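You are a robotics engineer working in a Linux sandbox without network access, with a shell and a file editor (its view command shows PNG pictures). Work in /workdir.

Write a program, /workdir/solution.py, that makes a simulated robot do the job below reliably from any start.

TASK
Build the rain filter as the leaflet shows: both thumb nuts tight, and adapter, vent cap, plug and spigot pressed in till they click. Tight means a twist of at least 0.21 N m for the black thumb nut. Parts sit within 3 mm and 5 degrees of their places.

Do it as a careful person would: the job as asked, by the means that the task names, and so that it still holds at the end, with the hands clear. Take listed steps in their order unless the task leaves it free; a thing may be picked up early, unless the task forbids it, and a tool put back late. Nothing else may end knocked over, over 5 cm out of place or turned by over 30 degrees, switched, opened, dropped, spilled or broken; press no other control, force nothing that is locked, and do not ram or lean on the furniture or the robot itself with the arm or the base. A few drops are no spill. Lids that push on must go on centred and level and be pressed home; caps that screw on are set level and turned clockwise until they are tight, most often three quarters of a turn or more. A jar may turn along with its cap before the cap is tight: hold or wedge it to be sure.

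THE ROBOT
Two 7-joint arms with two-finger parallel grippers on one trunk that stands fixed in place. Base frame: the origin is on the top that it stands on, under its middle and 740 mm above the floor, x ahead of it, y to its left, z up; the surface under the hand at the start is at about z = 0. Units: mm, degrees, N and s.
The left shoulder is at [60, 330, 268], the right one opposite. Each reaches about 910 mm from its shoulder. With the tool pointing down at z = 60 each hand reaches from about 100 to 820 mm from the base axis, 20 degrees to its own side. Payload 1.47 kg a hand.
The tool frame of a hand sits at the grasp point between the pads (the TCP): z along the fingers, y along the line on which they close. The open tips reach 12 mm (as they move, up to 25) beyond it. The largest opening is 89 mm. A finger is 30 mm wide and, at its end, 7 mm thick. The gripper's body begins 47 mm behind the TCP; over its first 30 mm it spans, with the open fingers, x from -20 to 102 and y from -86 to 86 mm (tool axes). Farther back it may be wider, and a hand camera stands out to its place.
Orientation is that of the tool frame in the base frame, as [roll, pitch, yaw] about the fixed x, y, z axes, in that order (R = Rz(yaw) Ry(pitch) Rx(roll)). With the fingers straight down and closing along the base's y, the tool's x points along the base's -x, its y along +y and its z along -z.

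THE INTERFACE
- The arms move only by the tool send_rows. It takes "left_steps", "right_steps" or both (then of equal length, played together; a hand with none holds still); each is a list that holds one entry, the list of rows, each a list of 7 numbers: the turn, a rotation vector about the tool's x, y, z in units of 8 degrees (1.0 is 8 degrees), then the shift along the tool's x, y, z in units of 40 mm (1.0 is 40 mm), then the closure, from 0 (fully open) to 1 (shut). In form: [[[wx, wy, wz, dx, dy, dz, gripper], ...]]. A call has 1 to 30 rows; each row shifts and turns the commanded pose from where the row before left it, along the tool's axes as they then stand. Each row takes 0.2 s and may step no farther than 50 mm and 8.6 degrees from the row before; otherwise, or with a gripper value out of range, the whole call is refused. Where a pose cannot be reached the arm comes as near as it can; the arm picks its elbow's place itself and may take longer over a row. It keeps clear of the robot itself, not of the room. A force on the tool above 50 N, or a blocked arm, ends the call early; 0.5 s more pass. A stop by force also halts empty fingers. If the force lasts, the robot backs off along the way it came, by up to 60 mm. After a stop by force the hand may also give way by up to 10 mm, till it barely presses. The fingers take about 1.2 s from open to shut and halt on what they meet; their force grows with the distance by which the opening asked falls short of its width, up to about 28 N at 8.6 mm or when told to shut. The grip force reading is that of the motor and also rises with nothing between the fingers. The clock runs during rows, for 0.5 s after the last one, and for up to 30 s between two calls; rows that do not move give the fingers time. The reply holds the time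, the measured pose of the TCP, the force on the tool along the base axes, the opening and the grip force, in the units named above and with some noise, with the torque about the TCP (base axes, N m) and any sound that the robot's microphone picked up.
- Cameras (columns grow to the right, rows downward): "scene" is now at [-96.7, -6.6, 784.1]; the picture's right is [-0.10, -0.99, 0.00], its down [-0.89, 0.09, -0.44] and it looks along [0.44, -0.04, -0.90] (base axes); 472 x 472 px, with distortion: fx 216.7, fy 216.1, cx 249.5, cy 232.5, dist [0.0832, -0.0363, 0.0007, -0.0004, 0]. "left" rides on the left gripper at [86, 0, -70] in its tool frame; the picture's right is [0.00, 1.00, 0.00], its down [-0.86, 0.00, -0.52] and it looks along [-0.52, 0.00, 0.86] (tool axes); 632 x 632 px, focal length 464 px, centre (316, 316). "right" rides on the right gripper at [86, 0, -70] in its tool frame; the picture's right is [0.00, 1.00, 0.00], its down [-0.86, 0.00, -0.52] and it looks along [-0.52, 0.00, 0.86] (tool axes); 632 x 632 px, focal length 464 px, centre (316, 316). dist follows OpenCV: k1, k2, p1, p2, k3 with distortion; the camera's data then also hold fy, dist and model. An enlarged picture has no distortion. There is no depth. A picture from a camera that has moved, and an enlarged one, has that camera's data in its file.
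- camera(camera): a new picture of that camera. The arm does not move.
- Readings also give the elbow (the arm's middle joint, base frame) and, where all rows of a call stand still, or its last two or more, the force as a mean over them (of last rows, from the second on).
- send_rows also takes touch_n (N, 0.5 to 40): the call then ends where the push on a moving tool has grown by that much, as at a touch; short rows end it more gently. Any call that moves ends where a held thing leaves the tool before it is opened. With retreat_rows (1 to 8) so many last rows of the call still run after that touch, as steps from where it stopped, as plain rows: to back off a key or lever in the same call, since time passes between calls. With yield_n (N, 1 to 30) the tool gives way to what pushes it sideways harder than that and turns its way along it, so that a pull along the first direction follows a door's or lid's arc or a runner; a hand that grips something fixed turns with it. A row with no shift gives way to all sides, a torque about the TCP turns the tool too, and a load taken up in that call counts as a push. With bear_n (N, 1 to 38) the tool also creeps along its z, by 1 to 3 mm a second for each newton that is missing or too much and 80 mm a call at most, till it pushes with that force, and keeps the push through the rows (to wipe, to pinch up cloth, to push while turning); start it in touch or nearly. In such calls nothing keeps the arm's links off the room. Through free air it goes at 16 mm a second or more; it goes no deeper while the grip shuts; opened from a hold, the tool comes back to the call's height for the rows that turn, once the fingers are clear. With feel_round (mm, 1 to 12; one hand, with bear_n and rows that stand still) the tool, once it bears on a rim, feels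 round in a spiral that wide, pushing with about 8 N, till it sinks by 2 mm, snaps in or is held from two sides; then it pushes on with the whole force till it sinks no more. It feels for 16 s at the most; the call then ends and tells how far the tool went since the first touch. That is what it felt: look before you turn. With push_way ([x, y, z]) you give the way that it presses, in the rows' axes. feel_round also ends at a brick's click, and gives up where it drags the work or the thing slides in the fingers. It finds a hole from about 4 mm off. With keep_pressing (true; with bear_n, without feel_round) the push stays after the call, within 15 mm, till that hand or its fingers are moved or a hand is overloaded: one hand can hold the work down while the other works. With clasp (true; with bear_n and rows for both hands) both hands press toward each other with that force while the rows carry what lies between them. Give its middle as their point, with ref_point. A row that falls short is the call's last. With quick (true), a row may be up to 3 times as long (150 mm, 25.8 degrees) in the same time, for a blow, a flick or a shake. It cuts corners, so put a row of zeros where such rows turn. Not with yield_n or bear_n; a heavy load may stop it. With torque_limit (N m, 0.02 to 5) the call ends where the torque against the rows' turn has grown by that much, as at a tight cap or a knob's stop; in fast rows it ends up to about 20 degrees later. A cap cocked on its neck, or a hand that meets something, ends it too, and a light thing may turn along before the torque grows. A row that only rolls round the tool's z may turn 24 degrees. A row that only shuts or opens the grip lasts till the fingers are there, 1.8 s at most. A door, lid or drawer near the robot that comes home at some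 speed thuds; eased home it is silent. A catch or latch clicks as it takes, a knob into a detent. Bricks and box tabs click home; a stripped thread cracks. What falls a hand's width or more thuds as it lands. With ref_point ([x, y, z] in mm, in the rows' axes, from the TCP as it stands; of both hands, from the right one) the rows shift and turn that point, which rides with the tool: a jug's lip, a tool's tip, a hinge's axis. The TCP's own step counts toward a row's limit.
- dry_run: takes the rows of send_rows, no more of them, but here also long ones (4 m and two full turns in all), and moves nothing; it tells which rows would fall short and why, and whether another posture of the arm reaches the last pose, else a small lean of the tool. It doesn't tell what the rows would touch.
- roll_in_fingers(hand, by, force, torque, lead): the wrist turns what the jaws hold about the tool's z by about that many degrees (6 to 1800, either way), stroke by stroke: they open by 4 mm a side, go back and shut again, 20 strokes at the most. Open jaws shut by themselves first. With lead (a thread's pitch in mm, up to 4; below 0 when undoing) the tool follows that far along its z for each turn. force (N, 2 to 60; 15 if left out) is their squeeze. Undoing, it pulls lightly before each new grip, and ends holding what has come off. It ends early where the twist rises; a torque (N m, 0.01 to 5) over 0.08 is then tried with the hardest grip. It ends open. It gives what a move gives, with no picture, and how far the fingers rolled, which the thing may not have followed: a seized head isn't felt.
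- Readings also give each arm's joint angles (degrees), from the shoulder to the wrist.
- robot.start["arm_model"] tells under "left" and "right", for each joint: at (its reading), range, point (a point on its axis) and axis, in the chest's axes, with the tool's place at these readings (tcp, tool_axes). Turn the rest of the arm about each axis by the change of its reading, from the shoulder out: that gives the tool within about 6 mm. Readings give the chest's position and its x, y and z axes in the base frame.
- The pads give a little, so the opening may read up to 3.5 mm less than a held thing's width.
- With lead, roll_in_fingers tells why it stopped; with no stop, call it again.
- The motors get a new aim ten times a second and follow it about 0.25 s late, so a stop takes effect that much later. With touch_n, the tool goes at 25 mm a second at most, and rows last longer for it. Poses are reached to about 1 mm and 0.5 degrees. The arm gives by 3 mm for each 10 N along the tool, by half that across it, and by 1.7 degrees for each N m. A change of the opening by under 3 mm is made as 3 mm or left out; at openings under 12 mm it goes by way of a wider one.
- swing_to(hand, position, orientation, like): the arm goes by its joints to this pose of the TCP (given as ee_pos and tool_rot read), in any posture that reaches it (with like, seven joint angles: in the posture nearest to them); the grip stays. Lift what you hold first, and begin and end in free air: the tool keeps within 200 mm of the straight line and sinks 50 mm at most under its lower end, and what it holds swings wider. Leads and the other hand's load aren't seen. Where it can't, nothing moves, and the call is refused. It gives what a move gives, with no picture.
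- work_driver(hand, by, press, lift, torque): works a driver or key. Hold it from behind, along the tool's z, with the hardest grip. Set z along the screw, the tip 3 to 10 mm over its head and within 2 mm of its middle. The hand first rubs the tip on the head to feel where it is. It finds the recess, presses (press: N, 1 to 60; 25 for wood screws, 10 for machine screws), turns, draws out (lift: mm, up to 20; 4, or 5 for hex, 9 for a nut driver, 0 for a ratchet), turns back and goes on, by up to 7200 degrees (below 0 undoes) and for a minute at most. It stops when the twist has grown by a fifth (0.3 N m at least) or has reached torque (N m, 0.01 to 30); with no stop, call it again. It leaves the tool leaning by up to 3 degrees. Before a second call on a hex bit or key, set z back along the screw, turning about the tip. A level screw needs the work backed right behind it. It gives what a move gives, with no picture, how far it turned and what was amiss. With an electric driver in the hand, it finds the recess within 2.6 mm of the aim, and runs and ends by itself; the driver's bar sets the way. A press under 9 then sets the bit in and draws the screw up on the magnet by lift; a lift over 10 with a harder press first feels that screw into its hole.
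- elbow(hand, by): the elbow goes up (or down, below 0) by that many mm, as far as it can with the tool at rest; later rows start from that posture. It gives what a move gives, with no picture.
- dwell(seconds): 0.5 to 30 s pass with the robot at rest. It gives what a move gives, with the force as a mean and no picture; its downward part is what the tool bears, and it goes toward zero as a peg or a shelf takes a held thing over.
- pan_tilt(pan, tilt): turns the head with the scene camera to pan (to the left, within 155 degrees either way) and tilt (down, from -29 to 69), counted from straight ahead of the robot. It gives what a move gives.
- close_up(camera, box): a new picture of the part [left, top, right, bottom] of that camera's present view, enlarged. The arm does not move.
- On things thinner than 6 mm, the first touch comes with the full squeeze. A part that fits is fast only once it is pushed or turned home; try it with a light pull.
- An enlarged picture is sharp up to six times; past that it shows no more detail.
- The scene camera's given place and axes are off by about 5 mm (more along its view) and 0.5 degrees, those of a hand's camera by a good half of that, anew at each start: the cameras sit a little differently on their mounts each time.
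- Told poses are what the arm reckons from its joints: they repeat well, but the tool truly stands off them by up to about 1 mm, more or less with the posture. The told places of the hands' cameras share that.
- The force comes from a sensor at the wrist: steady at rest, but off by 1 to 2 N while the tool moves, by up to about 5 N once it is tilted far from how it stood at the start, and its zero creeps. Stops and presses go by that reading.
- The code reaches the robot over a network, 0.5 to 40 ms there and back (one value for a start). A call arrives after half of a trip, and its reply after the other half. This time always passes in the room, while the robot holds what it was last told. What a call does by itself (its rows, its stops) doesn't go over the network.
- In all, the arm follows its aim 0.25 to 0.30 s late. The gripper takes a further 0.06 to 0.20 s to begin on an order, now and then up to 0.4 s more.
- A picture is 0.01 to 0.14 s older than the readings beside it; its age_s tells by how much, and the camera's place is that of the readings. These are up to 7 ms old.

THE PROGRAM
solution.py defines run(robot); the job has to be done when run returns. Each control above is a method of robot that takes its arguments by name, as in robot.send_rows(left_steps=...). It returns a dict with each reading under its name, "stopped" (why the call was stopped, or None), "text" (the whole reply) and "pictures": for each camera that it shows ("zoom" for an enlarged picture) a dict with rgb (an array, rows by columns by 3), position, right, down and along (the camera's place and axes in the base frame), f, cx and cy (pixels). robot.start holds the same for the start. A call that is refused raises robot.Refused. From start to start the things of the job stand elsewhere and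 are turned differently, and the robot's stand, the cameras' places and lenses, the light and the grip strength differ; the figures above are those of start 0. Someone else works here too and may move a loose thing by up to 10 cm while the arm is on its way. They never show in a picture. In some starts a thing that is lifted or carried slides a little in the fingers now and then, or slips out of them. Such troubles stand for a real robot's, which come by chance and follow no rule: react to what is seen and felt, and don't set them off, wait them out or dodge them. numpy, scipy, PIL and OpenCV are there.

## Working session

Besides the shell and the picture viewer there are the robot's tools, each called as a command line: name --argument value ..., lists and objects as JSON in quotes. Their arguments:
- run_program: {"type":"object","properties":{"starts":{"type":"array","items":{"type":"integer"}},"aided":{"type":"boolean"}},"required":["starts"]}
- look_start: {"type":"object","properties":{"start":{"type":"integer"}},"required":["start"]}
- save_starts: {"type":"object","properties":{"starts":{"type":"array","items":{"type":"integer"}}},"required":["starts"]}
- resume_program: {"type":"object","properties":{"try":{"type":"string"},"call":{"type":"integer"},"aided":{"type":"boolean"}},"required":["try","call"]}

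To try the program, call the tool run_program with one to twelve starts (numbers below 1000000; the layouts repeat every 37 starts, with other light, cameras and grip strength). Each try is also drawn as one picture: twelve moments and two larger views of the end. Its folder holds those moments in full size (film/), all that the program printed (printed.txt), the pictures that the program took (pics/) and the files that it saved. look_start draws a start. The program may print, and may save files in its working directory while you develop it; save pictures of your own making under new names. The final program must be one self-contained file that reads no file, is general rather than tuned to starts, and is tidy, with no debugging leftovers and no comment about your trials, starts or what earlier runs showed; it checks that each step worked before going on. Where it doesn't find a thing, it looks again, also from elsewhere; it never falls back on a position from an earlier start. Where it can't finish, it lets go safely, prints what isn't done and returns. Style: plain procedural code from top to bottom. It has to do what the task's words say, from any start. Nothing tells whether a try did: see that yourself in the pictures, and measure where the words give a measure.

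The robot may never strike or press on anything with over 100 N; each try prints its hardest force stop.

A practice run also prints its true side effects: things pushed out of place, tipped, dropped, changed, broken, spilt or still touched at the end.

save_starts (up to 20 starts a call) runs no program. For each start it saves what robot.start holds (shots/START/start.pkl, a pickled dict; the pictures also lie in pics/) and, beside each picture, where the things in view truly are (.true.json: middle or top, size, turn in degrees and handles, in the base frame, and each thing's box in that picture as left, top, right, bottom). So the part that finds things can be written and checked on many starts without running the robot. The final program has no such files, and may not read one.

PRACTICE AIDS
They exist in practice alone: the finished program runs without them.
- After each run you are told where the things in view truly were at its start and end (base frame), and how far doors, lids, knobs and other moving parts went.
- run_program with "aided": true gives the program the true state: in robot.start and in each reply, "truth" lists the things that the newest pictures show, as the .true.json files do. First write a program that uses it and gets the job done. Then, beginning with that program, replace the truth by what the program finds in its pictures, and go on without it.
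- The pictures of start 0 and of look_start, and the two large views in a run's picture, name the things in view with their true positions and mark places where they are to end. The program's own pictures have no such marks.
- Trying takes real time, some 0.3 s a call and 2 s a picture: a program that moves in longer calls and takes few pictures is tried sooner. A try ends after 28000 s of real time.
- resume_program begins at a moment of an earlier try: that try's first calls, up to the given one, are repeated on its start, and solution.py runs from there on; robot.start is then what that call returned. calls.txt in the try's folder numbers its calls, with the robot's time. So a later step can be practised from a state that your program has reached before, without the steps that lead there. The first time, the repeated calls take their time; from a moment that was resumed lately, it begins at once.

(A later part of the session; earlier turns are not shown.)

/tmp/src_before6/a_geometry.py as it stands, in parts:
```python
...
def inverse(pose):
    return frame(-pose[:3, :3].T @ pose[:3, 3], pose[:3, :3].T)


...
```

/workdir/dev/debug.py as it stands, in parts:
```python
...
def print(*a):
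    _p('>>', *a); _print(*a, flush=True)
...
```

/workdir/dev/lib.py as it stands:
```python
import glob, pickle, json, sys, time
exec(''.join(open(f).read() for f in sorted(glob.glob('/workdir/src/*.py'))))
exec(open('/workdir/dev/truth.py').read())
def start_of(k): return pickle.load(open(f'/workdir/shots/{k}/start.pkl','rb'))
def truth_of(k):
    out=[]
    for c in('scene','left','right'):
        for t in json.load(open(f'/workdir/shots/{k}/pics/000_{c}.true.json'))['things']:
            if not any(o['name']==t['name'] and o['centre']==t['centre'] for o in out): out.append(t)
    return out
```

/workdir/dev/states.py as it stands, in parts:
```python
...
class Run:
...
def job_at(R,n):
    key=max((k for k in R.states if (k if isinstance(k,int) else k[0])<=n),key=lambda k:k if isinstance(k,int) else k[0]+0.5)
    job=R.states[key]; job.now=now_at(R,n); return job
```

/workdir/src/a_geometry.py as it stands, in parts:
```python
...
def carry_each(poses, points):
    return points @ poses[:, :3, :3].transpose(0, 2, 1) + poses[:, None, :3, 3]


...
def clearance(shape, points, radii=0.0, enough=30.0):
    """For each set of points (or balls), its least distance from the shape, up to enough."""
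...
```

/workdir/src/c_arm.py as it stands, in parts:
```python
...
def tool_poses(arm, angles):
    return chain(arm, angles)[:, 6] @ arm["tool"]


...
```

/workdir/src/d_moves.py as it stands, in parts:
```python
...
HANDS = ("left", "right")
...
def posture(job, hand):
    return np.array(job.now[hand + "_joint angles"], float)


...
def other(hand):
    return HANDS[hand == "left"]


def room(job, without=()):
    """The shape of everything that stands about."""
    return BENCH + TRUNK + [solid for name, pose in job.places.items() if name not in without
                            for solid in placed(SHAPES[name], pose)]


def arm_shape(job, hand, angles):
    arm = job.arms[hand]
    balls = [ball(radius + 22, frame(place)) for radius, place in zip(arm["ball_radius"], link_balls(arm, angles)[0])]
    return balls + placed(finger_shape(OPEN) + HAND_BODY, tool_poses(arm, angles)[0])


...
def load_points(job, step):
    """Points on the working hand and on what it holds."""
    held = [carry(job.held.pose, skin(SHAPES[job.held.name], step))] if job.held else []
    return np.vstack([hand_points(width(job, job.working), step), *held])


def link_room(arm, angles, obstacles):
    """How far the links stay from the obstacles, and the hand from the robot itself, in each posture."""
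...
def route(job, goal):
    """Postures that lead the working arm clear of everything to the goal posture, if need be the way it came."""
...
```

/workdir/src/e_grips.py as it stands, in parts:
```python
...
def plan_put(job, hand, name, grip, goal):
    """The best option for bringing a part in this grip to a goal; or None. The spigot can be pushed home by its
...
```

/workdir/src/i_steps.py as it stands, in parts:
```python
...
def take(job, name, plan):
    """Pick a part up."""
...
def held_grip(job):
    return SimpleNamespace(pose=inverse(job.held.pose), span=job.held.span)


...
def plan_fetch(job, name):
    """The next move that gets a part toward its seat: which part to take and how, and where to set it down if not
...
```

```bash
cd /workdir && sed -n 270,530p src/i_steps.py
```

```text
        send(job, rows_to(at, frame(way) @ at, 4.0), bear_n=6, yield_n=12, push_way=(-at[2, :3]).tolist())
        withdraw(job)
    finally:
        forget(job, name, top + way / 2)


def fell_into_seat(job, name):
    """Tell whether a part is found lying in its seat, and note it if so."""
    seat = place_of(job, name)
    moved, turned = min((change(name, job.places[name], seat @ spin) for spin in SYMMETRY[name]), key=sum)
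    if moved < 3 and turned < 9:
        job.places[name] = seat
        job.seated.append(name)
    return name in job.seated


def fetch(job, name):
    """Get a part into a hand, in a grip that suits its seat."""
    for attempt in range(4):
        if name not in job.places:
            search(job, name)
            if name != "lid" and fell_into_seat(job, name):
                return
        if not (move := plan_fetch(job, name)):
            drag(job, name)
            continue
        part, plan, better_place = move
        take(job, part, plan)
        if not better_place:
            return
        put(job, better_place)
    raise Trouble("no grip suits its place")


def set_down(job):
    """Put the held part back where it was, unless that is on the housing, or on a free place of the bench."""
    name, pose = job.held.name, tool(job, job.working) @ job.held.pose
    ways = RESTS[name], [as_it_is(name, pose)], [as_it_is(name, pose, 15)]
    goals = [goal for each in ways for goal in free_places(job, name, each)]
    if clearance(placed(HOUSING, job.places["housing"]), carry(job.held.home, SKINS[name])) > 3:
        goals.insert(0, resting_goal(name, job.held.home))
    for goal in goals:
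        if plan_put(job, job.working, name, held_grip(job), goal):
            return put(job, goal)
    raise Trouble("there is no place to set it down")


def check_seat(job, name):
    """See that a part sits in its seat; in doubt, look from other sides too."""
    spot = job.places[name][:3, 3]
    for bearing in (None, 180, 60):
        for picture in [look(job)] if bearing is None else view(job, spot, 260, tilt=20, bearing=bearing):
            off = check_housing(job, picture)
            seat = off @ job.places[name]
            pose, score = match(job, name, [picture], seat, (1, 1, 1, 1, 1, 1))
            moved, turned = change(name, seat, pose)
            if score > (SURE if name == "lid" else 0.25) and moved < 2.5 and turned < 4:
                job.places[name] = inverse(off) @ (pose if name == "lid" else seat)
                return
    job.seated.remove(name)
    forget(job, name, spot)
    raise Trouble("it does not sit in its place")


# ---------------------------------------------------------------- pressing and screwing

def hover_over(job, name, option, grip):
    """Bring a hand close before a seated part, corrected by a picture; give the tool's pose for the grip."""
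    job.places[name] = option.pose @ inverse(grip.pose)
    approach(job, option)
    glide(job, job.places[name] @ grip.pose @ shift(z=-30), 0.7)
    ready = check_housing(job, look(job)) @ job.places[name] @ grip.pose
    glide(job, ready @ shift(z=-30), 0.4)
    if feel_toward(job, ready) > 2:
        raise Trouble("the fingers met something on the way to it")
    return ready


def press(job, name):
    """Press a part home with the finger tips, till it clicks."""
    way = seat_of(job, name).way
    ready = hover_over(job, name, *plan_reach(job, name, job.places[name], PRESSES[name], (0.0,), -3 * way))
    unloaded = force_at_rest(job)
    feel_toward(job, frame(way * 9) @ ready)
    push_home(job, way, unloaded, 5.0)
    ease(job, unloaded)
    glide(job, ready)
    withdraw(job)
    if not job.clicked:
        raise Trouble("it did not click")


NUT_GRIP, NUT_FREE, TIGHT = 20.0, 38.0, 0.26


def roll_rows(angle, down=0.0, step=23.9):
    count = int(abs(angle) / step) + 1
    return [[0, 0, angle / count, 0, 0, down / count]] * count


def roll_range(job, option):
    """The widest range of clockwise wrist angles through which the hand can roll freely at an option."""
    arm, rolls = job.arms[option.hand], np.arange(-120, 121, 10)
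    angles = np.c_[np.tile(option.angles[:6], (len(rolls), 1)), rolls * arm["clockwise"]]
    obstacles = room(job, without=NUTS) + arm_shape(job, other(option.hand), PARKED)
    hand_room = clearance(obstacles, carry_each(tool_poses(arm, angles), BODY_POINTS))
    free = np.minimum(link_room(arm, angles, obstacles), hand_room) > 5
    runs = ndimage.label(free)[0]
    if not free.any():
        raise Trouble("the hand has no room to turn it")
    widest = rolls[runs == np.bincount(runs[free]).argmax()]
    return widest[0], widest[-1]


def screw(job, name):
    """Run a thumb nut down its stud, stroke by stroke, and tighten it."""
    grips = grips_at(10, NUT_WIDTH, (0,), (4,))
    option, grip = plan_reach(job, name, job.places[name], grips, (NUT_FREE - NUT_WIDTH,), 10 * UP)
    hand, (first, last) = option.hand, roll_range(job, option)
    hover_over(job, name, option, grip)
    lowest = (seat_of(job, name).pose @ shift(z=-NUT_TRAVEL) @ grip.pose)[2, 3]

    def wrist():
        return posture(job, hand)[6] * job.arms[hand]["clockwise"]

    def regrip(opening):
        if send(job, [[*STILL, NUT_FREE]] + roll_rows(first - wrist()) + [STILL, [*STILL, opening]]):
            raise Trouble("the hand was stopped: " + job.now["stopped"])

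    turned = 0.0
    while turned < 360 * (NUT_TRAVEL / NUT_PITCH + 3):
        regrip(NUT_GRIP)
        begin = wrist()
        down = min((last - begin) / 360 * NUT_PITCH, max(tool(job, hand)[2, 3] - lowest, 0))
        stopped = send(job, [[0, 0, 0, 0, 0, 0.8]] + roll_rows(last - begin, down), torque_limit=0.15)
        turned += wrist() - begin
        if stopped and turned > 360 * (NUT_TRAVEL / NUT_PITCH - 1.5):
            break
        send(job, [[0, 0, 0, 0, 0, -0.8, NUT_FREE]])
    firm = 0
    for attempt in range(4):
        regrip(0)
        twists = []
        while wrist() < last - 12 and sum(twist > TIGHT for twist in twists) < 4 and len(twists) < 14:
            send(job, roll_rows(8, step=3))
            twists.append(job.now[hand + "_ft_torque"][2])
        firm += max(twists, default=0) > TIGHT
        if firm == 2:
            break
    set_grip(job, NUT_FREE)
    withdraw(job)
    job.places[name] = job.places[name] @ shift(z=lowest - (job.places[name] @ grip.pose)[2, 3])
    if not firm:
        raise Trouble("it did not get tight")


# ---------------------------------------------------------------- the job

def recover(job):
    """After trouble, note a part that has left the fingers and bring the hand back to free air."""
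    hand = job.working
    job.failures += [job.tried] if job.tried is not None else []
    job.tried = None
    try:
        if job.held and not holding(job):
            forget(job, job.held.name, tool(job, hand)[:3, 3])
            job.held = None
            send(job, [STILL] * 5)
        if not job.held and job.now[hand + "_grasp_force"] > 10 and width(job, hand) > 3:
            set_grip(job, width(job, hand) + 8)
        if job.way_back is not None:
            glide(job, job.way_back)
    except Trouble as trouble:
        print("backing off:", trouble)


def mount(job, name):
    """Put one part in its place and make it fast, trying again after trouble."""
    job.clicked, vain_searches = False, 0
    for attempt in range(14):
        try:
            if name not in job.seated:
                if job.held and (job.held.name != name or job.held.tries >= PUT_TRIES):
                    set_down(job)
                if not job.held:
                    fetch(job, name)
                if job.held:
                    put(job, seat_of(job, name))
            if name in PRESSES and job.clicked:
                return
            check_seat(job, name)
            if name in PRESSES:
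                press(job, name)
            if name in NUTS:
                screw(job, name)
                check_seat(job, name)
            return
        except Trouble as trouble:
            print(f"{name}: {trouble}")
            recover(job)
            vain_searches += isinstance(trouble, Missing)
            if vain_searches == 2:
                break
            if attempt % 4 == 3 and name in job.places and name not in job.seated:
                doubt(job, name)
    raise Trouble(f"the {name} could not be fitted")


def let_go(job):
    """End with empty hands, clear of the filter."""
    for attempt in range(8):
        try:
            if job.held:
                set_down(job)
            for hand in (job.working, other(job.working)):
                park(job, hand)
            return
        except Trouble as trouble:
            print("clearing the hands:", trouble)
            recover(job)


def new_job(robot):
    """All that is known as the work goes on."""
    start = robot.start
    return SimpleNamespace(
        robot=robot, now=start, chance=np.random.default_rng(0),
        arms={hand: describe_arm(start, hand) for hand in HANDS},
        mounts={hand: inverse(read_pose(start, hand)) @ camera_pose(start["pictures"][hand]) for hand in HANDS},
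        calibrated=set(),                       # the hands whose camera's mount has been corrected
        working="right",                        # the hand at work; the other one is parked
        openings=dict.fromkeys(HANDS, OPEN),    # as last asked
        trails={hand: [] for hand in HANDS},    # postures that the arms have come through
        way_back=None,                          # the pose in free air to which the working hand can back off
        tried=None, failures=[],                # the tool's pose of the present try, and those of failed ones
        places={},                              # the poses of all things that stand about
        last_seen={},                           # where parts were taken or lost
        misses={name: [] for name in SEATS},    # where parts seemed to be, but were not
        held=None, seated=[], clicked=False)


def run(robot):
    job, to_do = new_job(robot), list(SEATS)
    try:
        survey(job)
        while to_do:
            mount(job, to_do[0])
            to_do.pop(0)
    except Trouble as trouble:
        print("giving up:", trouble)
    let_go(job)
    print("not done: " + ", ".join(to_do) if to_do else "the rain filter is built")
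```

```bash
cd /workdir && cat dev/data.py | head -60; grep -n "no free way\|does not suit" runs/046_start*/printed.txt | head -40
```

```text
exec(open('/workdir/dev/lib.py').read())
from PIL import Image
import os
def read_log(run):
    out=[]
    with open(f'/workdir/runs/{run}/log.pkl','rb') as f:
        while True:
            try: out.append(pickle.load(f))
            except EOFError: return out
def shot_of(f):
    j=json.load(open(f[:-4]+'.json')); j['rgb']=np.array(Image.open(f).convert('RGB')); return j
def pose_of(r,h): return frame(r[h+'_ee_pos'],Rotation.from_euler('xyz',r[h+'_tool_rot'],degrees=True).as_matrix())
NOM=frame((86,0,-70),turn(y=-31)[:3,:3]@turn(z=90)[:3,:3])
def load_run(run):
    log=read_log(run); fs=sorted(f for f in glob.glob(f'/workdir/runs/{run}/pics/*.png') if not os.path.basename(f).startswith('000'))
    st=log[0][3]; told={h:inverse(pose_of(st,h))@camera_pose(json.load(open(f'/workdir/runs/{run}/pics/000_{h}.json'))) for h in HANDS}
    shots=[];now=st;T={}
    for n,name,a,r in log:
        for t in r.get('truth',[]): T.setdefault((t['name'],tuple(np.round(np.array(t['centre'])/8))if 'nut' in t['name'] else 0),t)
        if name=='camera':
            f=fs[len(shots)]; h=a['camera']; s=shot_of(f); s.update(file=f,hand=h,opening=now[h+'_grip_width'],tool=pose_of(now,h),ctool=camera_pose(s)@inverse(NOM),truth=r.get('truth'),n=n,now=now); shots.append(s)
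        elif 'time_s' in r and 'left_ee_pos' in r: now=r
    return SimpleNamespace(start=st,told=told,shots=shots,things=list(T.values()),log=log,run=run)
def pic_of(s,mount):
    p=picture_from(s,s['tool'],mount,s['opening']); p.shot=s; return p
def draw(p,shapes,hiders=[],step=2,k=1,gam=0.7,crop=None):
    im=cv2.resize((255*(p.shot['rgb']/255.)**gam).astype(np.uint8),None,fx=k,fy=k,interpolation=cv2.INTER_CUBIC)
    for i,sh in enumerate(shapes):
        P,t=visible_outline(p,sh,hiders)
        for u,v in (project(p,P)+0.5)*k-0.5: cv2.circle(im,(int(round(u)),int(round(v))),1 if k>2 else 0,[(255,0,255),(0,255,255),(255,255,0)][i%3],-1)
    return im
def save(ims,cols,f='/workdir/v/a.png',sz=None):
    if sz: ims=[cv2.resize(i,(sz,sz),interpolation=cv2.INTER_AREA if i.shape[0]>sz else cv2.INTER_CUBIC) for i in ims]
    ims=ims+[ims[0]*0]*(-len(ims)%cols)
    Image.fromarray(np.vstack([np.hstack(ims[i:i+cols]) for i in range(0,len(ims),cols)])).save(f)
SURVEYS=[f'014_start{k}' for k in(3,7,14,16,19,25,27,29,31,34,4,13)]
def fingers_of(p): return placed(finger_shape(p.opening),p.tool)
def pic_of(s,mount,arms=None):
    rob=[]
    if arms:
        for h in HANDS: rob+=[ball(r,frame(p)) for r,p,l in zip(arms[h]['ball_radius'],link_balls(arms[h],s['now'][h+'_joint angles'])[0],arms[h]['ball_link']) if l<4]
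    p=picture_from(s,s['tool']@mount,placed(finger_shape(s['opening']),s['tool'])+rob); p.shot=s; p.tool=s['tool']; p.opening=s['opening']; return p
def err(n,a,b):
    c=np.array([0,0,MID.get(n,0)]); d=carry(a,c)-carry(b,c); t=np.degrees(np.arccos(np.clip(a[:3,2]@b[:3,2],-1,1)))
    y=heading((inverse(b)@a)[:3,0]); y=(y+90)%180-90 if n in('adapter',*SLOTS,'lid','housing','leaflet') else 0
    return f'd={np.round(d,1)} tilt={0 if n=="ball" else t:.0f} yaw={y:.1f}'
runs/046_start185/printed.txt:3:coarse screen: no free way for the right arm
runs/046_start185/printed.txt:4:coarse screen: this grip does not suit its place
runs/046_start185/printed.txt:5:coarse screen: no free way for the right arm
runs/046_start185/printed.txt:6:coarse screen: this grip does not suit its place
runs/046_start185/printed.txt:7:coarse screen: no free way for the right arm
runs/046_start185/printed.txt:8:coarse screen: this grip does not suit its place
runs/046_start185/printed.txt:28:trying another view: no free way for the left arm
runs/046_start188/printed.txt:3:ball: this grip does not suit its place
runs/046_start193/printed.txt:3:trying another view: no free way for the right arm
runs/046_start193/printed.txt:23:fine screen: no free way for the right arm
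runs/046_start193/printed.txt:24:fine screen: this grip does not suit its place
runs/046_start193/printed.txt:25:fine screen: no free way for the right arm
runs/046_start193/printed.txt:26:fine screen: this grip does not suit its place
runs/046_start193/printed.txt:27:fine screen: no free way for the right arm
runs/046_start193/printed.txt:28:fine screen: this grip does not suit its place
runs/046_start196/printed.txt:12:trying another view: no free way for the left arm
runs/046_start199/printed.txt:20:vent cap: no free way for the left arm
runs/046_start199/printed.txt:21:vent cap: no free way for the left arm
runs/046_start199/printed.txt:22:vent cap: no free way for the left arm
runs/046_start201/printed.txt:14:coarse screen: this grip does not suit its place
runs/046_start201/printed.txt:16:fine screen: this grip does not suit its place
runs/046_start201/printed.txt:17:fine screen: this grip does not suit its place
runs/046_start201/printed.txt:18:fine screen: this grip does not suit its place
runs/046_start201/printed.txt:22:fine screen: this grip does not suit its place
runs/046_start201/printed.txt:29:first nut: this grip does not suit its place
runs/046_start210/printed.txt:3:coarse screen: no free way for the left arm
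runs/046_start210/printed.txt:4:coarse screen: no free way for the left arm
runs/046_start210/printed.txt:5:coarse screen: no free way for the left arm
runs/046_start214/printed.txt:2:trying another view: no free way for the right arm
runs/046_start214/printed.txt:3:trying another view: no free way for the right arm
runs/046_start214/printed.txt:4:trying another view: no free way for the right arm
runs/046_start214/printed.txt:14:fine screen: this grip does not suit its place
runs/046_start214/printed.txt:21:adapter: no free way for the right arm
runs/046_start214/printed.txt:22:adapter: this grip does not suit its place
runs/046_start214/printed.txt:23:adapter: no free way for the right arm
runs/046_start214/printed.txt:24:adapter: this grip does not suit its place
runs/046_start214/printed.txt:25:adapter: no free way for the right arm
runs/046_start214/printed.txt:26:adapter: this grip does not suit its place
runs/046_start214/printed.txt:29:trying another view: no free way for the left arm
runs/046_start214/printed.txt:30:trying another view: no free way for the left arm
```

```bash
cd /workdir && cat src/a_geometry.py | sed -n 1,209p
```

```text
"""Builds the rain filter of the leaflet.

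The hand cameras find the housing and the parts by fitting the edges of their shapes to pictures. Each part is then
taken in a grip that also suits its seat, carried there on a free way, set in by touch and pressed or screwed home.
Every step is checked by sight, force or sound, and done again if it did not work."""
from itertools import product
from types import SimpleNamespace

import cv2
import numpy as np
from numpy.linalg import inv as inverse
from scipy import ndimage
from scipy.sparse.csgraph import dijkstra
from scipy.spatial.transform import Rotation

UP = np.array([0.0, 0.0, 1.0])


# ---------------------------------------------------------------- poses (4 x 4, mm and degrees)

def frame(place=(0, 0, 0), axes=None):
    pose = np.eye(4)
    pose[:3, 3] = place
    if axes is not None:
        pose[:3, :3] = axes
    return pose


def shift(x=0.0, y=0.0, z=0.0):
    return frame((x, y, z))


def turn(x=0.0, y=0.0, z=0.0):
    """The pose that turns by this rotation vector."""
    return frame(axes=cv2.Rodrigues(np.radians([float(x), float(y), float(z)]))[0])


def carry(pose, points):
    return np.asarray(points, float) @ pose[:3, :3].T + pose[:3, 3]


def carry_each(poses, points):
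    return points @ poses[:, :3, :3].transpose(0, 2, 1) + poses[:, None, :3, 3]


def turn_of(pose):
    return np.degrees(Rotation.from_matrix(pose[:3, :3]).as_rotvec())


def nudged(pose, by):
    """The pose shifted by by[:3] and turned by by[3:], both in its own axes."""
    return pose @ shift(*by[:3]) @ turn(*by[3:])


def unit(v):
    return v / np.maximum(np.linalg.norm(v, axis=-1, keepdims=True), 1e-9)


def angle_from_up(v):
    return np.degrees(np.arccos(np.clip(v[..., 2], -1, 1)))


def read_pose(readings, hand):
    axes = Rotation.from_euler("xyz", readings[hand + "_tool_rot"], degrees=True).as_matrix()
    return frame(readings[hand + "_ee_pos"], axes)


# ---------------------------------------------------------------- shapes: lists of prisms

def prism(half_x, half_y, low, high, corner=0.0, wall=0.0, at=None, edges=True):
    """An upright prism on a rounded rectangle; hollow if it has a wall. Edges tells which of them show in pictures."""
    at = np.eye(4) if at is None else at
    return dict(half=np.array([half_x, half_y, (high - low) / 2]), corner=corner, wall=wall,
                at=at @ shift(z=(low + high) / 2), edges=edges)


def block(xs, ys, zs, **more):
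    middle = shift(np.mean(xs), np.mean(ys))
    return prism(np.ptp(xs) / 2, np.ptp(ys) / 2, min(zs), max(zs), at=middle, **more)


def rod(radius, low, high, bore=0.0, **more):
    return prism(radius, radius, low, high, radius, radius - bore if bore else 0.0, **more)


def ball(radius, at=None):
    return rod(radius, -radius, radius, at=at, edges="ball")


def placed(shape, pose):
    return [dict(solid, at=pose @ solid["at"]) for solid in shape]


def distance(shape, points):
    """Signed distance of each point from the shape."""
    points = np.asarray(points, np.float32)
    nearest = np.full(points.shape[:-1], 1e3, np.float32)
    for solid in shape:
        at = solid["at"].astype(np.float32)
        local = np.abs((points - at[:3, 3]) @ at[:3, :3]) - solid["half"].astype(np.float32)
        x, y, z = local[..., 0] + solid["corner"], local[..., 1] + solid["corner"], local[..., 2]
        if solid["edges"] == "ball":
            nearest = np.minimum(nearest, np.sqrt(x * x + y * y + (z + solid["corner"]) ** 2) - solid["corner"])
            continue
        side = np.hypot(np.maximum(x, 0), np.maximum(y, 0)) + np.minimum(np.maximum(x, y), 0) - solid["corner"]
        if solid["wall"]:
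            side = np.abs(side + solid["wall"] / 2) - solid["wall"] / 2
        away = np.hypot(np.maximum(side, 0), np.maximum(z, 0)) + np.minimum(np.maximum(side, z), 0)
        nearest = np.minimum(nearest, away)
    return nearest


def clearance(shape, points, radii=0.0, enough=30.0):
    """For each set of points (or balls), its least distance from the shape, up to enough."""
    flat = np.asarray(points, np.float32).reshape(-1, 3)
    gaps = np.full(len(flat), 1e3, np.float32)
    low, high, beyond = flat.min(0), flat.max(0), enough + np.max(radii)
    x, y, z = flat.T.copy()
    for solid in shape:
        middle, reach = solid["at"][:3, 3], np.abs(solid["at"][:3, :3]) @ solid["half"] + beyond
        if (middle + reach > low).all() and (middle - reach < high).all():
            near = np.flatnonzero((np.abs(x - float(middle[0])) < reach[0]) & (np.abs(y - float(middle[1])) < reach[1])
                                  & (np.abs(z - float(middle[2])) < reach[2]))
            gaps[near] = np.minimum(gaps[near], distance([solid], flat[near]))
    return np.minimum((gaps.reshape(np.shape(points)[:-1]) - radii).min(-1), enough)


def loop(half_x, half_y, corner, step):
    """Points and tangents round a rounded rectangle."""
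    points, tangents = [], []
    for k in range(4):
        out = np.array([np.cos(k * np.pi / 2), np.sin(k * np.pi / 2)])
        along = np.array([-out[1], out[0]])
        reach, span = ((half_x, half_y - corner), (half_y, half_x - corner))[k % 2]
        count = int(round(2 * span / step))
        for s in (np.arange(count) + 0.5) / max(count, 1) * 2 - 1:
            points.append(out * reach + along * span * s)
            tangents.append(along)
        count = int(np.ceil(corner * np.pi / 2 / step))
        for a in (np.arange(count) + 0.5) / max(count, 1) * np.pi / 2:
            points.append(out * (reach - corner + corner * np.cos(a)) + along * (span + corner * np.sin(a)))
            tangents.append(along * np.cos(a) - out * np.sin(a))
    return np.reshape(points, (-1, 2)), np.reshape(tangents, (-1, 2))


def outline(shape, eye, step):
    """Points and tangents on the edges of a shape, and on its contours as seen from eye."""
    points, tangents = [], []
    for solid in shape:
        if not solid["edges"]:
            continue
        (half_x, half_y, half_z), corner, wall = solid["half"], solid["corner"], solid["wall"]
        seen_from = carry(inverse(solid["at"]), eye)
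        own, ways = [], []
        if solid["edges"] == "ball":
            far = np.linalg.norm(seen_from)
            ring, way = loop(*[half_x * np.sqrt(1 - (half_x / far) ** 2)] * 3, step)
            across = unit(np.cross(seen_from, [0.6, 0.8, 0.0]))
            plane = np.array([across, np.cross(seen_from / far, across)])
            own, ways = [ring @ plane + seen_from * (half_x / far) ** 2], [way @ plane]
        elif solid["edges"] == "dome":
            ring, way = loop(half_x, half_y, corner, step / 2)
            above = seen_from[2] - half_z
            skyline = (((seen_from[:2] - ring) * ring).sum(1) * 0.8 / corner + above) * above < 0
            own, ways = [np.c_[ring, np.full(len(ring), half_z)][skyline]], [np.c_[way, np.zeros(len(ring))][skyline]]
        else:
            for inset in (0.0, wall) if wall else (0.0,):
                ring, way = loop(half_x - inset, half_y - inset, max(corner - inset, 0), step)
                for z in {"top": [half_z], "bottom": [-half_z], "sides": []}.get(solid["edges"], [-half_z, half_z]):
                    own.append(np.c_[ring, np.full(len(ring), z)])
                    ways.append(np.c_[way, np.zeros(len(ring))])
            posts = []
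            if corner == 0:
                posts = [(half_x * a, half_y * b) for a in (-1, 1) for b in (-1, 1)]
            elif corner == half_x == half_y and np.hypot(*seen_from[:2]) > corner:
                graze = np.arccos(corner / np.hypot(*seen_from[:2]))
                bearing = np.arctan2(seen_from[1], seen_from[0])
                posts = [(corner * np.cos(a), corner * np.sin(a)) for a in (bearing - graze, bearing + graze)]
            count = int(round(2 * half_z / step)) if solid["edges"] in (True, "sides") else 0
            for post in posts if count else []:
                own.append(np.c_[np.tile(post, (count, 1)), ((np.arange(count) + 0.5) / count * 2 - 1) * half_z])
                ways.append(np.tile(UP, (count, 1)))
        if own:
            points.append(carry(solid["at"], np.vstack(own)))
            tangents.append(np.vstack(ways) @ solid["at"][:3, :3].T)
    return np.vstack(points), np.vstack(tangents)


def in_sight(points, eye, shape):
    """Which points the shape does not hide from eye."""
    if not len(points):
        return np.zeros(0, bool)
    middle = points.mean(0)
    line = np.linspace(middle, eye, 12)
    beam = np.linspace(np.linalg.norm(points - middle, axis=1).max(), 0, 12) + np.linalg.norm(eye - middle) / 20
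    apart = np.linalg.norm(np.array([solid["at"][:3, 3] for solid in shape])[:, None] - line, axis=2) - beam
    shape = [solid for solid, gap in zip(shape, apart.min(1)) if gap < np.linalg.norm(solid["half"])]
    way = unit(eye - points)
    whole = np.linalg.norm(eye - points, axis=1)
    gone = np.full(len(points), 0.6)
    free = np.ones(len(points), bool)
    for k in range(20):
        active = np.flatnonzero(free & (gone < whole - 5))
        if not len(active):
            break
        gap = distance(shape, points[active] + way[active] * gone[active, None])
        free[active] = gap > -0.08
        gone[active] += np.maximum(gap, 0.6 + 0.25 * k)
    return free
```

```bash
cd /workdir && cat dev/lib.py | head -20; cat > dev/u1.py <<'EOF'
exec(open('/workdir/dev/states.py').read())
import sys
R=Run(sys.argv[1])
print([k for k in R.states if not isinstance(k,int)][:80])
lo,hi=int(sys.argv[2]),int(sys.argv[3])
for n,name,a,r in R.log:
    if lo<=n<=hi:
        h='right'
        print(n,name,{k:(v if not isinstance(v,list) else '..') for k,v in a.items()}, [ (hh,np.round(r[hh+'_ee_pos']).tolist(),np.round(r[hh+'_joint angles']).tolist(),r[hh+'_grip_width']) for hh in HANDS if hh+'_ee_pos' in r and name!='camera' and (a.get('hand')==hh or hh+'_steps' in a)], r.get('stopped'))
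EOF
OMP_NUM_THREADS=1 python3 dev/u1.py 046_start185 258 330; cat dev/logger.py
```

```text
import glob, pickle, json, sys, time
exec(''.join(open(f).read() for f in sorted(glob.glob('/workdir/src/*.py'))))
exec(open('/workdir/dev/truth.py').read())
def start_of(k): return pickle.load(open(f'/workdir/shots/{k}/start.pkl','rb'))
def truth_of(k):
    out=[]
    for c in('scene','left','right'):
        for t in json.load(open(f'/workdir/shots/{k}/pics/000_{c}.true.json'))['things']:
            if not any(o['name']==t['name'] and o['centre']==t['centre'] for o in out): out.append(t)
    return out
[(64, 'basket'), (103, 'ball'), (194, 'weir plate'), (221, 'coarse screen'), (472, 'fine screen'), (508, 'lid'), (569, 'first nut'), (597, 'second nut'), (805, 'adapter'), (855, 'vent cap'), (948, 'plug'), (977, 'spigot')]
258 send_rows {'right_steps': '..'} [('right', [-259.0, -513.0, 392.0], [-144.0, -20.0, -4.0, 110.0, -2.0, 90.0, 1.0], 28.1)] None
259 swing_to {'hand': 'right', 'position': '..', 'like': '..', 'orientation': '..'} [('right', [-26.0, -687.0, 392.0], [-98.0, -20.0, -4.0, 110.0, -2.0, 90.0, 21.0], 28.1)] None
260 swing_to {'hand': 'right', 'position': '..', 'like': '..', 'orientation': '..'} [('right', [259.0, -639.0, 392.0], [-56.0, -20.0, -1.0, 110.0, -0.0, 90.0, 39.0], 28.1)] None
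261 swing_to {'hand': 'right', 'position': '..', 'like': '..', 'orientation': '..'} [('right', [534.0, -393.0, 287.0], [-18.0, 1.0, 6.0, 107.0, 11.0, 74.0, 58.0], 28.1)] None
262 swing_to {'hand': 'right', 'position': '..', 'like': '..', 'orientation': '..'} [('right', [498.0, 15.0, 151.0], [30.0, 22.0, 2.0, 103.0, 23.0, 58.0, 76.0], 28.1)] None
263 send_rows {'right_steps': '..'} [('right', [500.0, 15.0, 152.0], [29.0, 22.0, 2.0, 103.0, 23.0, 58.0, 76.0], 28.1)] None
264 camera {'camera': 'right'} [] None
265 send_rows {'right_steps': '..'} [('right', [493.0, 26.0, 119.0], [30.0, 24.0, 3.0, 105.0, 24.0, 54.0, 75.0], 28.1)] None
266 camera {'camera': 'right'} [] None
267 send_rows {'right_steps': '..'} [('right', [493.0, 26.0, 119.0], [30.0, 24.0, 3.0, 105.0, 24.0, 54.0, 75.0], 28.1)] None
268 send_rows {'right_steps': '..', 'touch_n': 5.0} [('right', [488.0, 33.0, 96.0], [31.0, 26.0, 3.0, 106.0, 24.0, 50.0, 74.0], 28.1)] None
269 send_rows {'right_steps': '..'} [('right', [488.0, 33.0, 96.0], [31.0, 26.0, 3.0, 106.0, 24.0, 50.0, 74.0], 5.9)] None
270 camera {'camera': 'right'} [] None
271 send_rows {'right_steps': '..'} [('right', [489.0, 32.0, 167.0], [31.0, 20.0, 3.0, 102.0, 22.0, 59.0, 78.0], 5.9)] None
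272 swing_to {'hand': 'right', 'position': '..', 'like': '..', 'orientation': '..'} [('right', [488.0, 33.0, 151.0], [31.0, 22.0, 3.0, 104.0, 23.0, 57.0, 78.0], 5.9)] None
273 camera {'camera': 'right'} [] None
274 send_rows {'right_steps': '..'} [('right', [488.0, 33.0, 129.0], [31.0, 23.0, 3.0, 105.0, 23.0, 54.0, 76.0], 5.9)] None
275 camera {'camera': 'right'} [] None
276 send_rows {'right_steps': '..'} [('right', [488.0, 32.0, 129.0], [31.0, 23.0, 3.0, 105.0, 23.0, 54.0, 76.0], 5.9)] None
277 send_rows {'right_steps': '..'} [('right', [487.0, 33.0, 127.0], [31.0, 23.0, 3.0, 105.0, 23.0, 54.0, 76.0], 5.9)] None
278 send_rows {'right_steps': '..'} [('right', [488.0, 33.0, 128.0], [31.0, 23.0, 3.0, 105.0, 23.0, 53.0, 77.0], 5.9)] None
279 send_rows {'right_steps': '..'} [('right', [488.0, 33.0, 128.0], [31.0, 23.0, 3.0, 105.0, 23.0, 53.0, 77.0], 5.9)] None
280 send_rows {'right_steps': '..'} [('right', [488.0, 33.0, 128.0], [31.0, 23.0, 3.0, 105.0, 23.0, 53.0, 77.0], 5.9)] None
281 send_rows {'right_steps': '..'} [('right', [488.0, 33.0, 128.0], [31.0, 23.0, 3.0, 105.0, 23.0, 53.0, 77.0], 5.9)] None
282 send_rows {'right_steps': '..'} [('right', [488.0, 33.0, 128.0], [31.0, 23.0, 3.0, 105.0, 23.0, 53.0, 77.0], 5.9)] None
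283 send_rows {'right_steps': '..', 'touch_n': 3.0} [('right', [487.0, 33.0, 111.0], [31.0, 25.0, 3.0, 106.0, 24.0, 51.0, 76.0], 5.9)] None
284 send_rows {'right_steps': '..', 'touch_n': 5.0} [('right', [488.0, 33.0, 96.0], [31.0, 26.0, 4.0, 106.0, 25.0, 50.0, 74.0], 5.9)] stopped in row 7 (right hand): the force on the tool changed by as much as was asked; the commanded pose now lies on the row's line, as far along as the tool got
285 send_rows {'right_steps': '..'} [('right', [487.0, 33.0, 96.0], [31.0, 26.0, 4.0, 106.0, 25.0, 50.0, 74.0], 18.1)] None
286 send_rows {'right_steps': '..'} [('right', [499.0, 15.0, 153.0], [29.0, 21.0, 2.0, 103.0, 23.0, 58.0, 75.0], 18.1)] None
287 swing_to {'hand': 'right', 'position': '..', 'like': '..', 'orientation': '..'} [('right', [485.0, 37.0, 150.0], [31.0, 22.0, 2.0, 103.0, 29.0, 58.0, 73.0], 18.1)] None
288 send_rows {'right_steps': '..'} [('right', [485.0, 37.0, 150.0], [31.0, 22.0, 2.0, 103.0, 29.0, 58.0, 73.0], 28.1)] None
289 send_rows {'right_steps': '..'} [('right', [486.0, 36.0, 150.0], [31.0, 22.0, 2.0, 103.0, 29.0, 58.0, 73.0], 28.1)] None
290 send_rows {'right_steps': '..'} [('right', [484.0, 37.0, 150.0], [31.0, 22.0, 2.0, 104.0, 29.0, 58.0, 73.0], 28.1)] None
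291 send_rows {'right_steps': '..'} [('right', [485.0, 36.0, 149.0], [31.0, 22.0, 2.0, 104.0, 30.0, 57.0, 72.0], 28.1)] None
292 camera {'camera': 'right'} [] None
293 send_rows {'right_steps': '..'} [('right', [477.0, 49.0, 118.0], [32.0, 25.0, 3.0, 105.0, 30.0, 54.0, 72.0], 28.1)] None
294 camera {'camera': 'right'} [] None
295 send_rows {'right_steps': '..'} [('right', [477.0, 49.0, 118.0], [32.0, 25.0, 3.0, 105.0, 30.0, 54.0, 72.0], 28.1)] None
296 send_rows {'right_steps': '..'} [('right', [477.0, 50.0, 118.0], [32.0, 25.0, 3.0, 105.0, 30.0, 54.0, 72.0], 28.1)] None
297 send_rows {'right_steps': '..'} [('right', [477.0, 49.0, 118.0], [32.0, 25.0, 3.0, 105.0, 30.0, 54.0, 72.0], 28.1)] None
298 send_rows {'right_steps': '..'} [('right', [477.0, 49.0, 117.0], [32.0, 25.0, 3.0, 105.0, 30.0, 54.0, 72.0], 28.1)] None
299 send_rows {'right_steps': '..', 'touch_n': 5.0} [('right', [471.0, 58.0, 96.0], [32.0, 27.0, 4.0, 106.0, 32.0, 50.0, 71.0], 28.1)] None
300 send_rows {'right_steps': '..'} [('right', [471.0, 58.0, 96.0], [32.0, 27.0, 4.0, 106.0, 32.0, 50.0, 71.0], 5.9)] None
301 camera {'camera': 'right'} [] None
302 send_rows {'right_steps': '..'} [('right', [472.0, 58.0, 166.0], [32.0, 21.0, 3.0, 103.0, 29.0, 59.0, 76.0], 5.9)] None
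303 swing_to {'hand': 'right', 'position': '..', 'like': '..', 'orientation': '..'} [('right', [471.0, 58.0, 150.0], [32.0, 22.0, 3.0, 104.0, 30.0, 57.0, 75.0], 5.9)] None
304 camera {'camera': 'right'} [] None
305 send_rows {'right_steps': '..'} [('right', [471.0, 58.0, 128.0], [32.0, 24.0, 3.0, 105.0, 30.0, 54.0, 73.0], 5.9)] None
306 camera {'camera': 'right'} [] None
307 send_rows {'right_steps': '..'} [('right', [471.0, 58.0, 128.0], [32.0, 24.0, 3.0, 105.0, 30.0, 54.0, 73.0], 5.9)] None
308 send_rows {'right_steps': '..', 'touch_n': 3.0} [('right', [472.0, 58.0, 110.0], [32.0, 25.0, 4.0, 106.0, 31.0, 51.0, 71.0], 5.9)] None
309 send_rows {'right_steps': '..', 'touch_n': 5.0} [('right', [471.0, 58.0, 96.0], [32.0, 27.0, 4.0, 106.0, 31.0, 50.0, 71.0], 5.9)] stopped in row 7 (right hand): the force on the tool changed by as much as was asked; the commanded pose now lies on the row's line, as far along as the tool got
310 send_rows {'right_steps': '..'} [('right', [471.0, 58.0, 95.0], [32.0, 27.0, 4.0, 106.0, 31.0, 51.0, 71.0], 18.1)] None
311 send_rows {'right_steps': '..'} [('right', [486.0, 36.0, 150.0], [30.0, 22.0, 2.0, 103.0, 29.0, 58.0, 72.0], 18.1)] None
312 swing_to {'hand': 'right', 'position': '..', 'like': '..', 'orientation': '..'} [('right', [486.0, 36.0, 186.0], [30.0, 20.0, 2.0, 101.0, 28.0, 63.0, 74.0], 18.1)] None
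313 swing_to {'hand': 'right', 'position': '..', 'like': '..', 'orientation': '..'} [('right', [495.0, 21.0, 220.0], [30.0, 18.0, 0.0, 98.0, 25.0, 67.0, -13.0], 18.1)] None
314 swing_to {'hand': 'right', 'position': '..', 'like': '..', 'orientation': '..'} [('right', [505.0, 6.0, 149.0], [26.0, 22.0, 4.0, 103.0, 22.0, 58.0, -105.0], 18.1)] None
315 send_rows {'right_steps': '..'} [('right', [505.0, 6.0, 149.0], [26.0, 22.0, 4.0, 103.0, 22.0, 58.0, -105.0], 28.1)] None
316 camera {'camera': 'right'} [] None
317 send_rows {'right_steps': '..'} [('right', [498.0, 15.0, 114.0], [27.0, 24.0, 5.0, 106.0, 23.0, 53.0, -106.0], 28.1)] None
318 camera {'camera': 'right'} [] None
319 send_rows {'right_steps': '..'} [('right', [498.0, 15.0, 115.0], [27.0, 24.0, 5.0, 106.0, 23.0, 53.0, -106.0], 28.1)] None
320 send_rows {'right_steps': '..'} [('right', [498.0, 15.0, 114.0], [27.0, 24.0, 5.0, 106.0, 23.0, 53.0, -106.0], 28.1)] None
321 send_rows {'right_steps': '..'} [('right', [499.0, 15.0, 116.0], [27.0, 24.0, 5.0, 105.0, 23.0, 53.0, -106.0], 28.1)] None
322 send_rows {'right_steps': '..'} [('right', [499.0, 15.0, 116.0], [27.0, 24.0, 5.0, 105.0, 23.0, 53.0, -106.0], 28.1)] None
323 send_rows {'right_steps': '..', 'touch_n': 5.0} [('right', [494.0, 23.0, 91.0], [28.0, 27.0, 6.0, 106.0, 23.0, 50.0, -106.0], 28.1)] None
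324 send_rows {'right_steps': '..'} [('right', [494.0, 23.0, 91.0], [28.0, 27.0, 6.0, 106.0, 23.0, 50.0, -106.0], 5.9)] None
325 camera {'camera': 'right'} [] None
326 send_rows {'right_steps': '..'} [('right', [494.0, 22.0, 161.0], [27.0, 21.0, 6.0, 103.0, 21.0, 59.0, -103.0], 5.9)] None
327 swing_to {'hand': 'right', 'position': '..', 'like': '..', 'orientation': '..'} [('right', [494.0, 23.0, 146.0], [27.0, 22.0, 6.0, 104.0, 22.0, 57.0, -103.0], 5.9)] None
328 camera {'camera': 'right'} [] None
329 send_rows {'right_steps': '..'} [('right', [494.0, 23.0, 124.0], [29.0, 24.0, 4.0, 104.0, 23.0, 54.0, -105.0], 5.9)] None
330 camera {'camera': 'right'} [] None

import pickle as _pickle
class Logged:
    def __init__(s,robot):
        s._r=robot; s.start=robot.start; s.Refused=robot.Refused; s.n=0; s.f=open('log.pkl','wb'); s.truth=robot.start.get('truth',[])
        s.put('start',{},robot.start)
    def put(s,name,a,r):
        _pickle.dump((s.n,name,a,{k:v for k,v in r.items() if k!='pictures'}),s.f); s.f.flush()
    def __getattr__(s,name):
        def f(**a):
            s.n+=1
            try: r=getattr(s._r,name)(**a)
            except s._r.Refused as e: s.put(name,a,{'refused':str(e)}); raise
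            s.put(name,a,r); s.truth=r.get('truth',s.truth); return r
        return f
```

```bash
cd /workdir && cat dev/debug.py | head -50; cat > dev/u2.py <<'EOF'
exec(open('/workdir/dev/states.py').read())
import sys,copy
R=Run(sys.argv[1]); n_plan,n_take=int(sys.argv[2]),int(sys.argv[3]); name=sys.argv[4]
job=job_at(R,n_plan); job.clicked=False
print('held',job.held, 'place',job.places.get(name))
t=time.time(); part,plan,goal=plan_fetch(job,name); print('planned',time.time()-t,part,plan.take.hand,plan.take.angles,'goal',None if goal is None else goal.pose)
job2=job_at(R,n_take); job2.clicked=False
if not job2.held:
    job2.held=SimpleNamespace(name=name,span=plan.grip.span,pose=inverse(plan.grip.pose),home=job2.places.get(name),tries=0); job2.places.pop(name,None)
job2.working=plan.take.hand
opt=plan_put(job2,job2.working,name,held_grip(job2),goal)
print(opt)
hand=job2.working; arm=job2.arms[hand]
ends=np.array([posture(job2,hand),opt.lifted])
obstacles = room(job2) + arm_shape(job2, other(hand), posture(job2, other(hand)))
points = load_points(job2, 10)
print(ends, link_room(arm,ends,obstacles), clearance(obstacles, carry_each(tool_poses(arm, ends), points)))
try: print(route(job2,opt.lifted))
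except Trouble as e: print(e)
pickle.dump((job2,opt),open('/tmp/u2.pkl','wb'))
EOF
OMP_NUM_THREADS=1 python3 dev/u2.py 046_start185 257 271 'coarse screen'
```

```text
import time as _time, copy as _copy, os as _os, traceback as _tb
np.set_printoptions(precision=1, suppress=True, linewidth=160)
_J = [None]
def _p(*a):
    j = _J[0]
    _print(f"[{j.robot.n} {j.now['time_s']:.0f}s]" if j else '', *a, flush=True, file=_dbg)
import builtins as _b
_print, _dbg = _b.print, open('debug.txt', 'w')
def print(*a):
    _p('>>', *a); _print(*a, flush=True)
def _true(job, name, near):
    best = None
    for t in job.robot.truth:
        if TRUE.get(t['name']) == (name if name not in NUTS else 'first nut'):
            d = np.linalg.norm(np.array(t['centre']) - near)
            if best is None or d < best[0]: best = (d, t)
def _err(job, name, pose):
    if name not in MID: return ''
    c = carry(pose, [0, 0, MID[name]]); t = _true(job, name, c)
    if not t: return f'at {c}'
    return f"at {c} err {c - np.array(t['centre'])} tilt {np.degrees(np.arccos(np.clip(pose[2,2],-1,1))):.0f}/{t['tilt']:.0f}"
def _wrap(fname, after=None, before=None):
    f = globals()[fname]
    def g(*a, **k):
        if hasattr(a[0], 'robot'): _J[0] = a[0]
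        if before: before(*a, **k)
        t = _time.process_time()
        try: r = f(*a, **k)
        except Trouble as e:
            _p(f'  !! {fname}: {e}'); raise
        if after: after(r, _time.process_time() - t, *a, **k)
        return r
    globals()[fname] = g
def _dump(job, tag):
    d = {k: v for k, v in vars(job).items() if k not in ('robot',)}
    d['now'] = {k: v for k, v in job.now.items() if k != 'pictures'}
    _pickle.dump((job.robot.n, tag, d), _states); _states.flush()
_states = open('states.pkl', 'wb')
_S = SimpleNamespace(fit=0, match=[], rate=[])
_wrap('fit', lambda r, t, *a, **k: setattr(_S, 'fit', r[1]))
_wrap('match', lambda r, t, *a, **k: _S.match.append(r[1]))
_wrap('rate', lambda r, t, *a, **k: _S.rate.append(r.worth))
def _fresh(*a, **k): _S.match, _S.rate = [0], [0]
_wrap('find_part', lambda r, t, job, name, pics, *a: _p(f'  find {name} n={len(pics)} {max(_S.rate):.2f} {t:.1f}s', _err(job, name, job.places[name]) if r else 'NONE'), _fresh)
_wrap('find_fixture', lambda r, t, job, name, *a: _p(f'  fixture {name} {_S.fit:.2f} {t:.1f}s', (job.places[name][:3, 3], round(heading(job.places[name][:3, 0]), 1)) if r else 'NONE'))
_wrap('calibrate', lambda r, t, job: _p('  calibrated', job.working, job.working in job.calibrated, job.mounts[job.working][:3, 3]))
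_wrap('mount', None, lambda job, name: (_p('== MOUNT', name), _dump(job, name)))
_wrap('look', None, lambda job: _dump(job, 'look'))
held None place NoneTraceback (most recent call last):
  File "/workdir/dev/u2.py", line 6, in <module>
    t=time.time(); part,plan,goal=plan_fetch(job,name); print('planned',time.time()-t,part,plan.take.hand,plan.take.angles,'goal',None if goal is None else goal.pose)
                                  ~~~~~~~~~~^^^^^^^^^^
  File "<string>", line 1689, in plan_fetch
KeyError: 'coarse screen'
```

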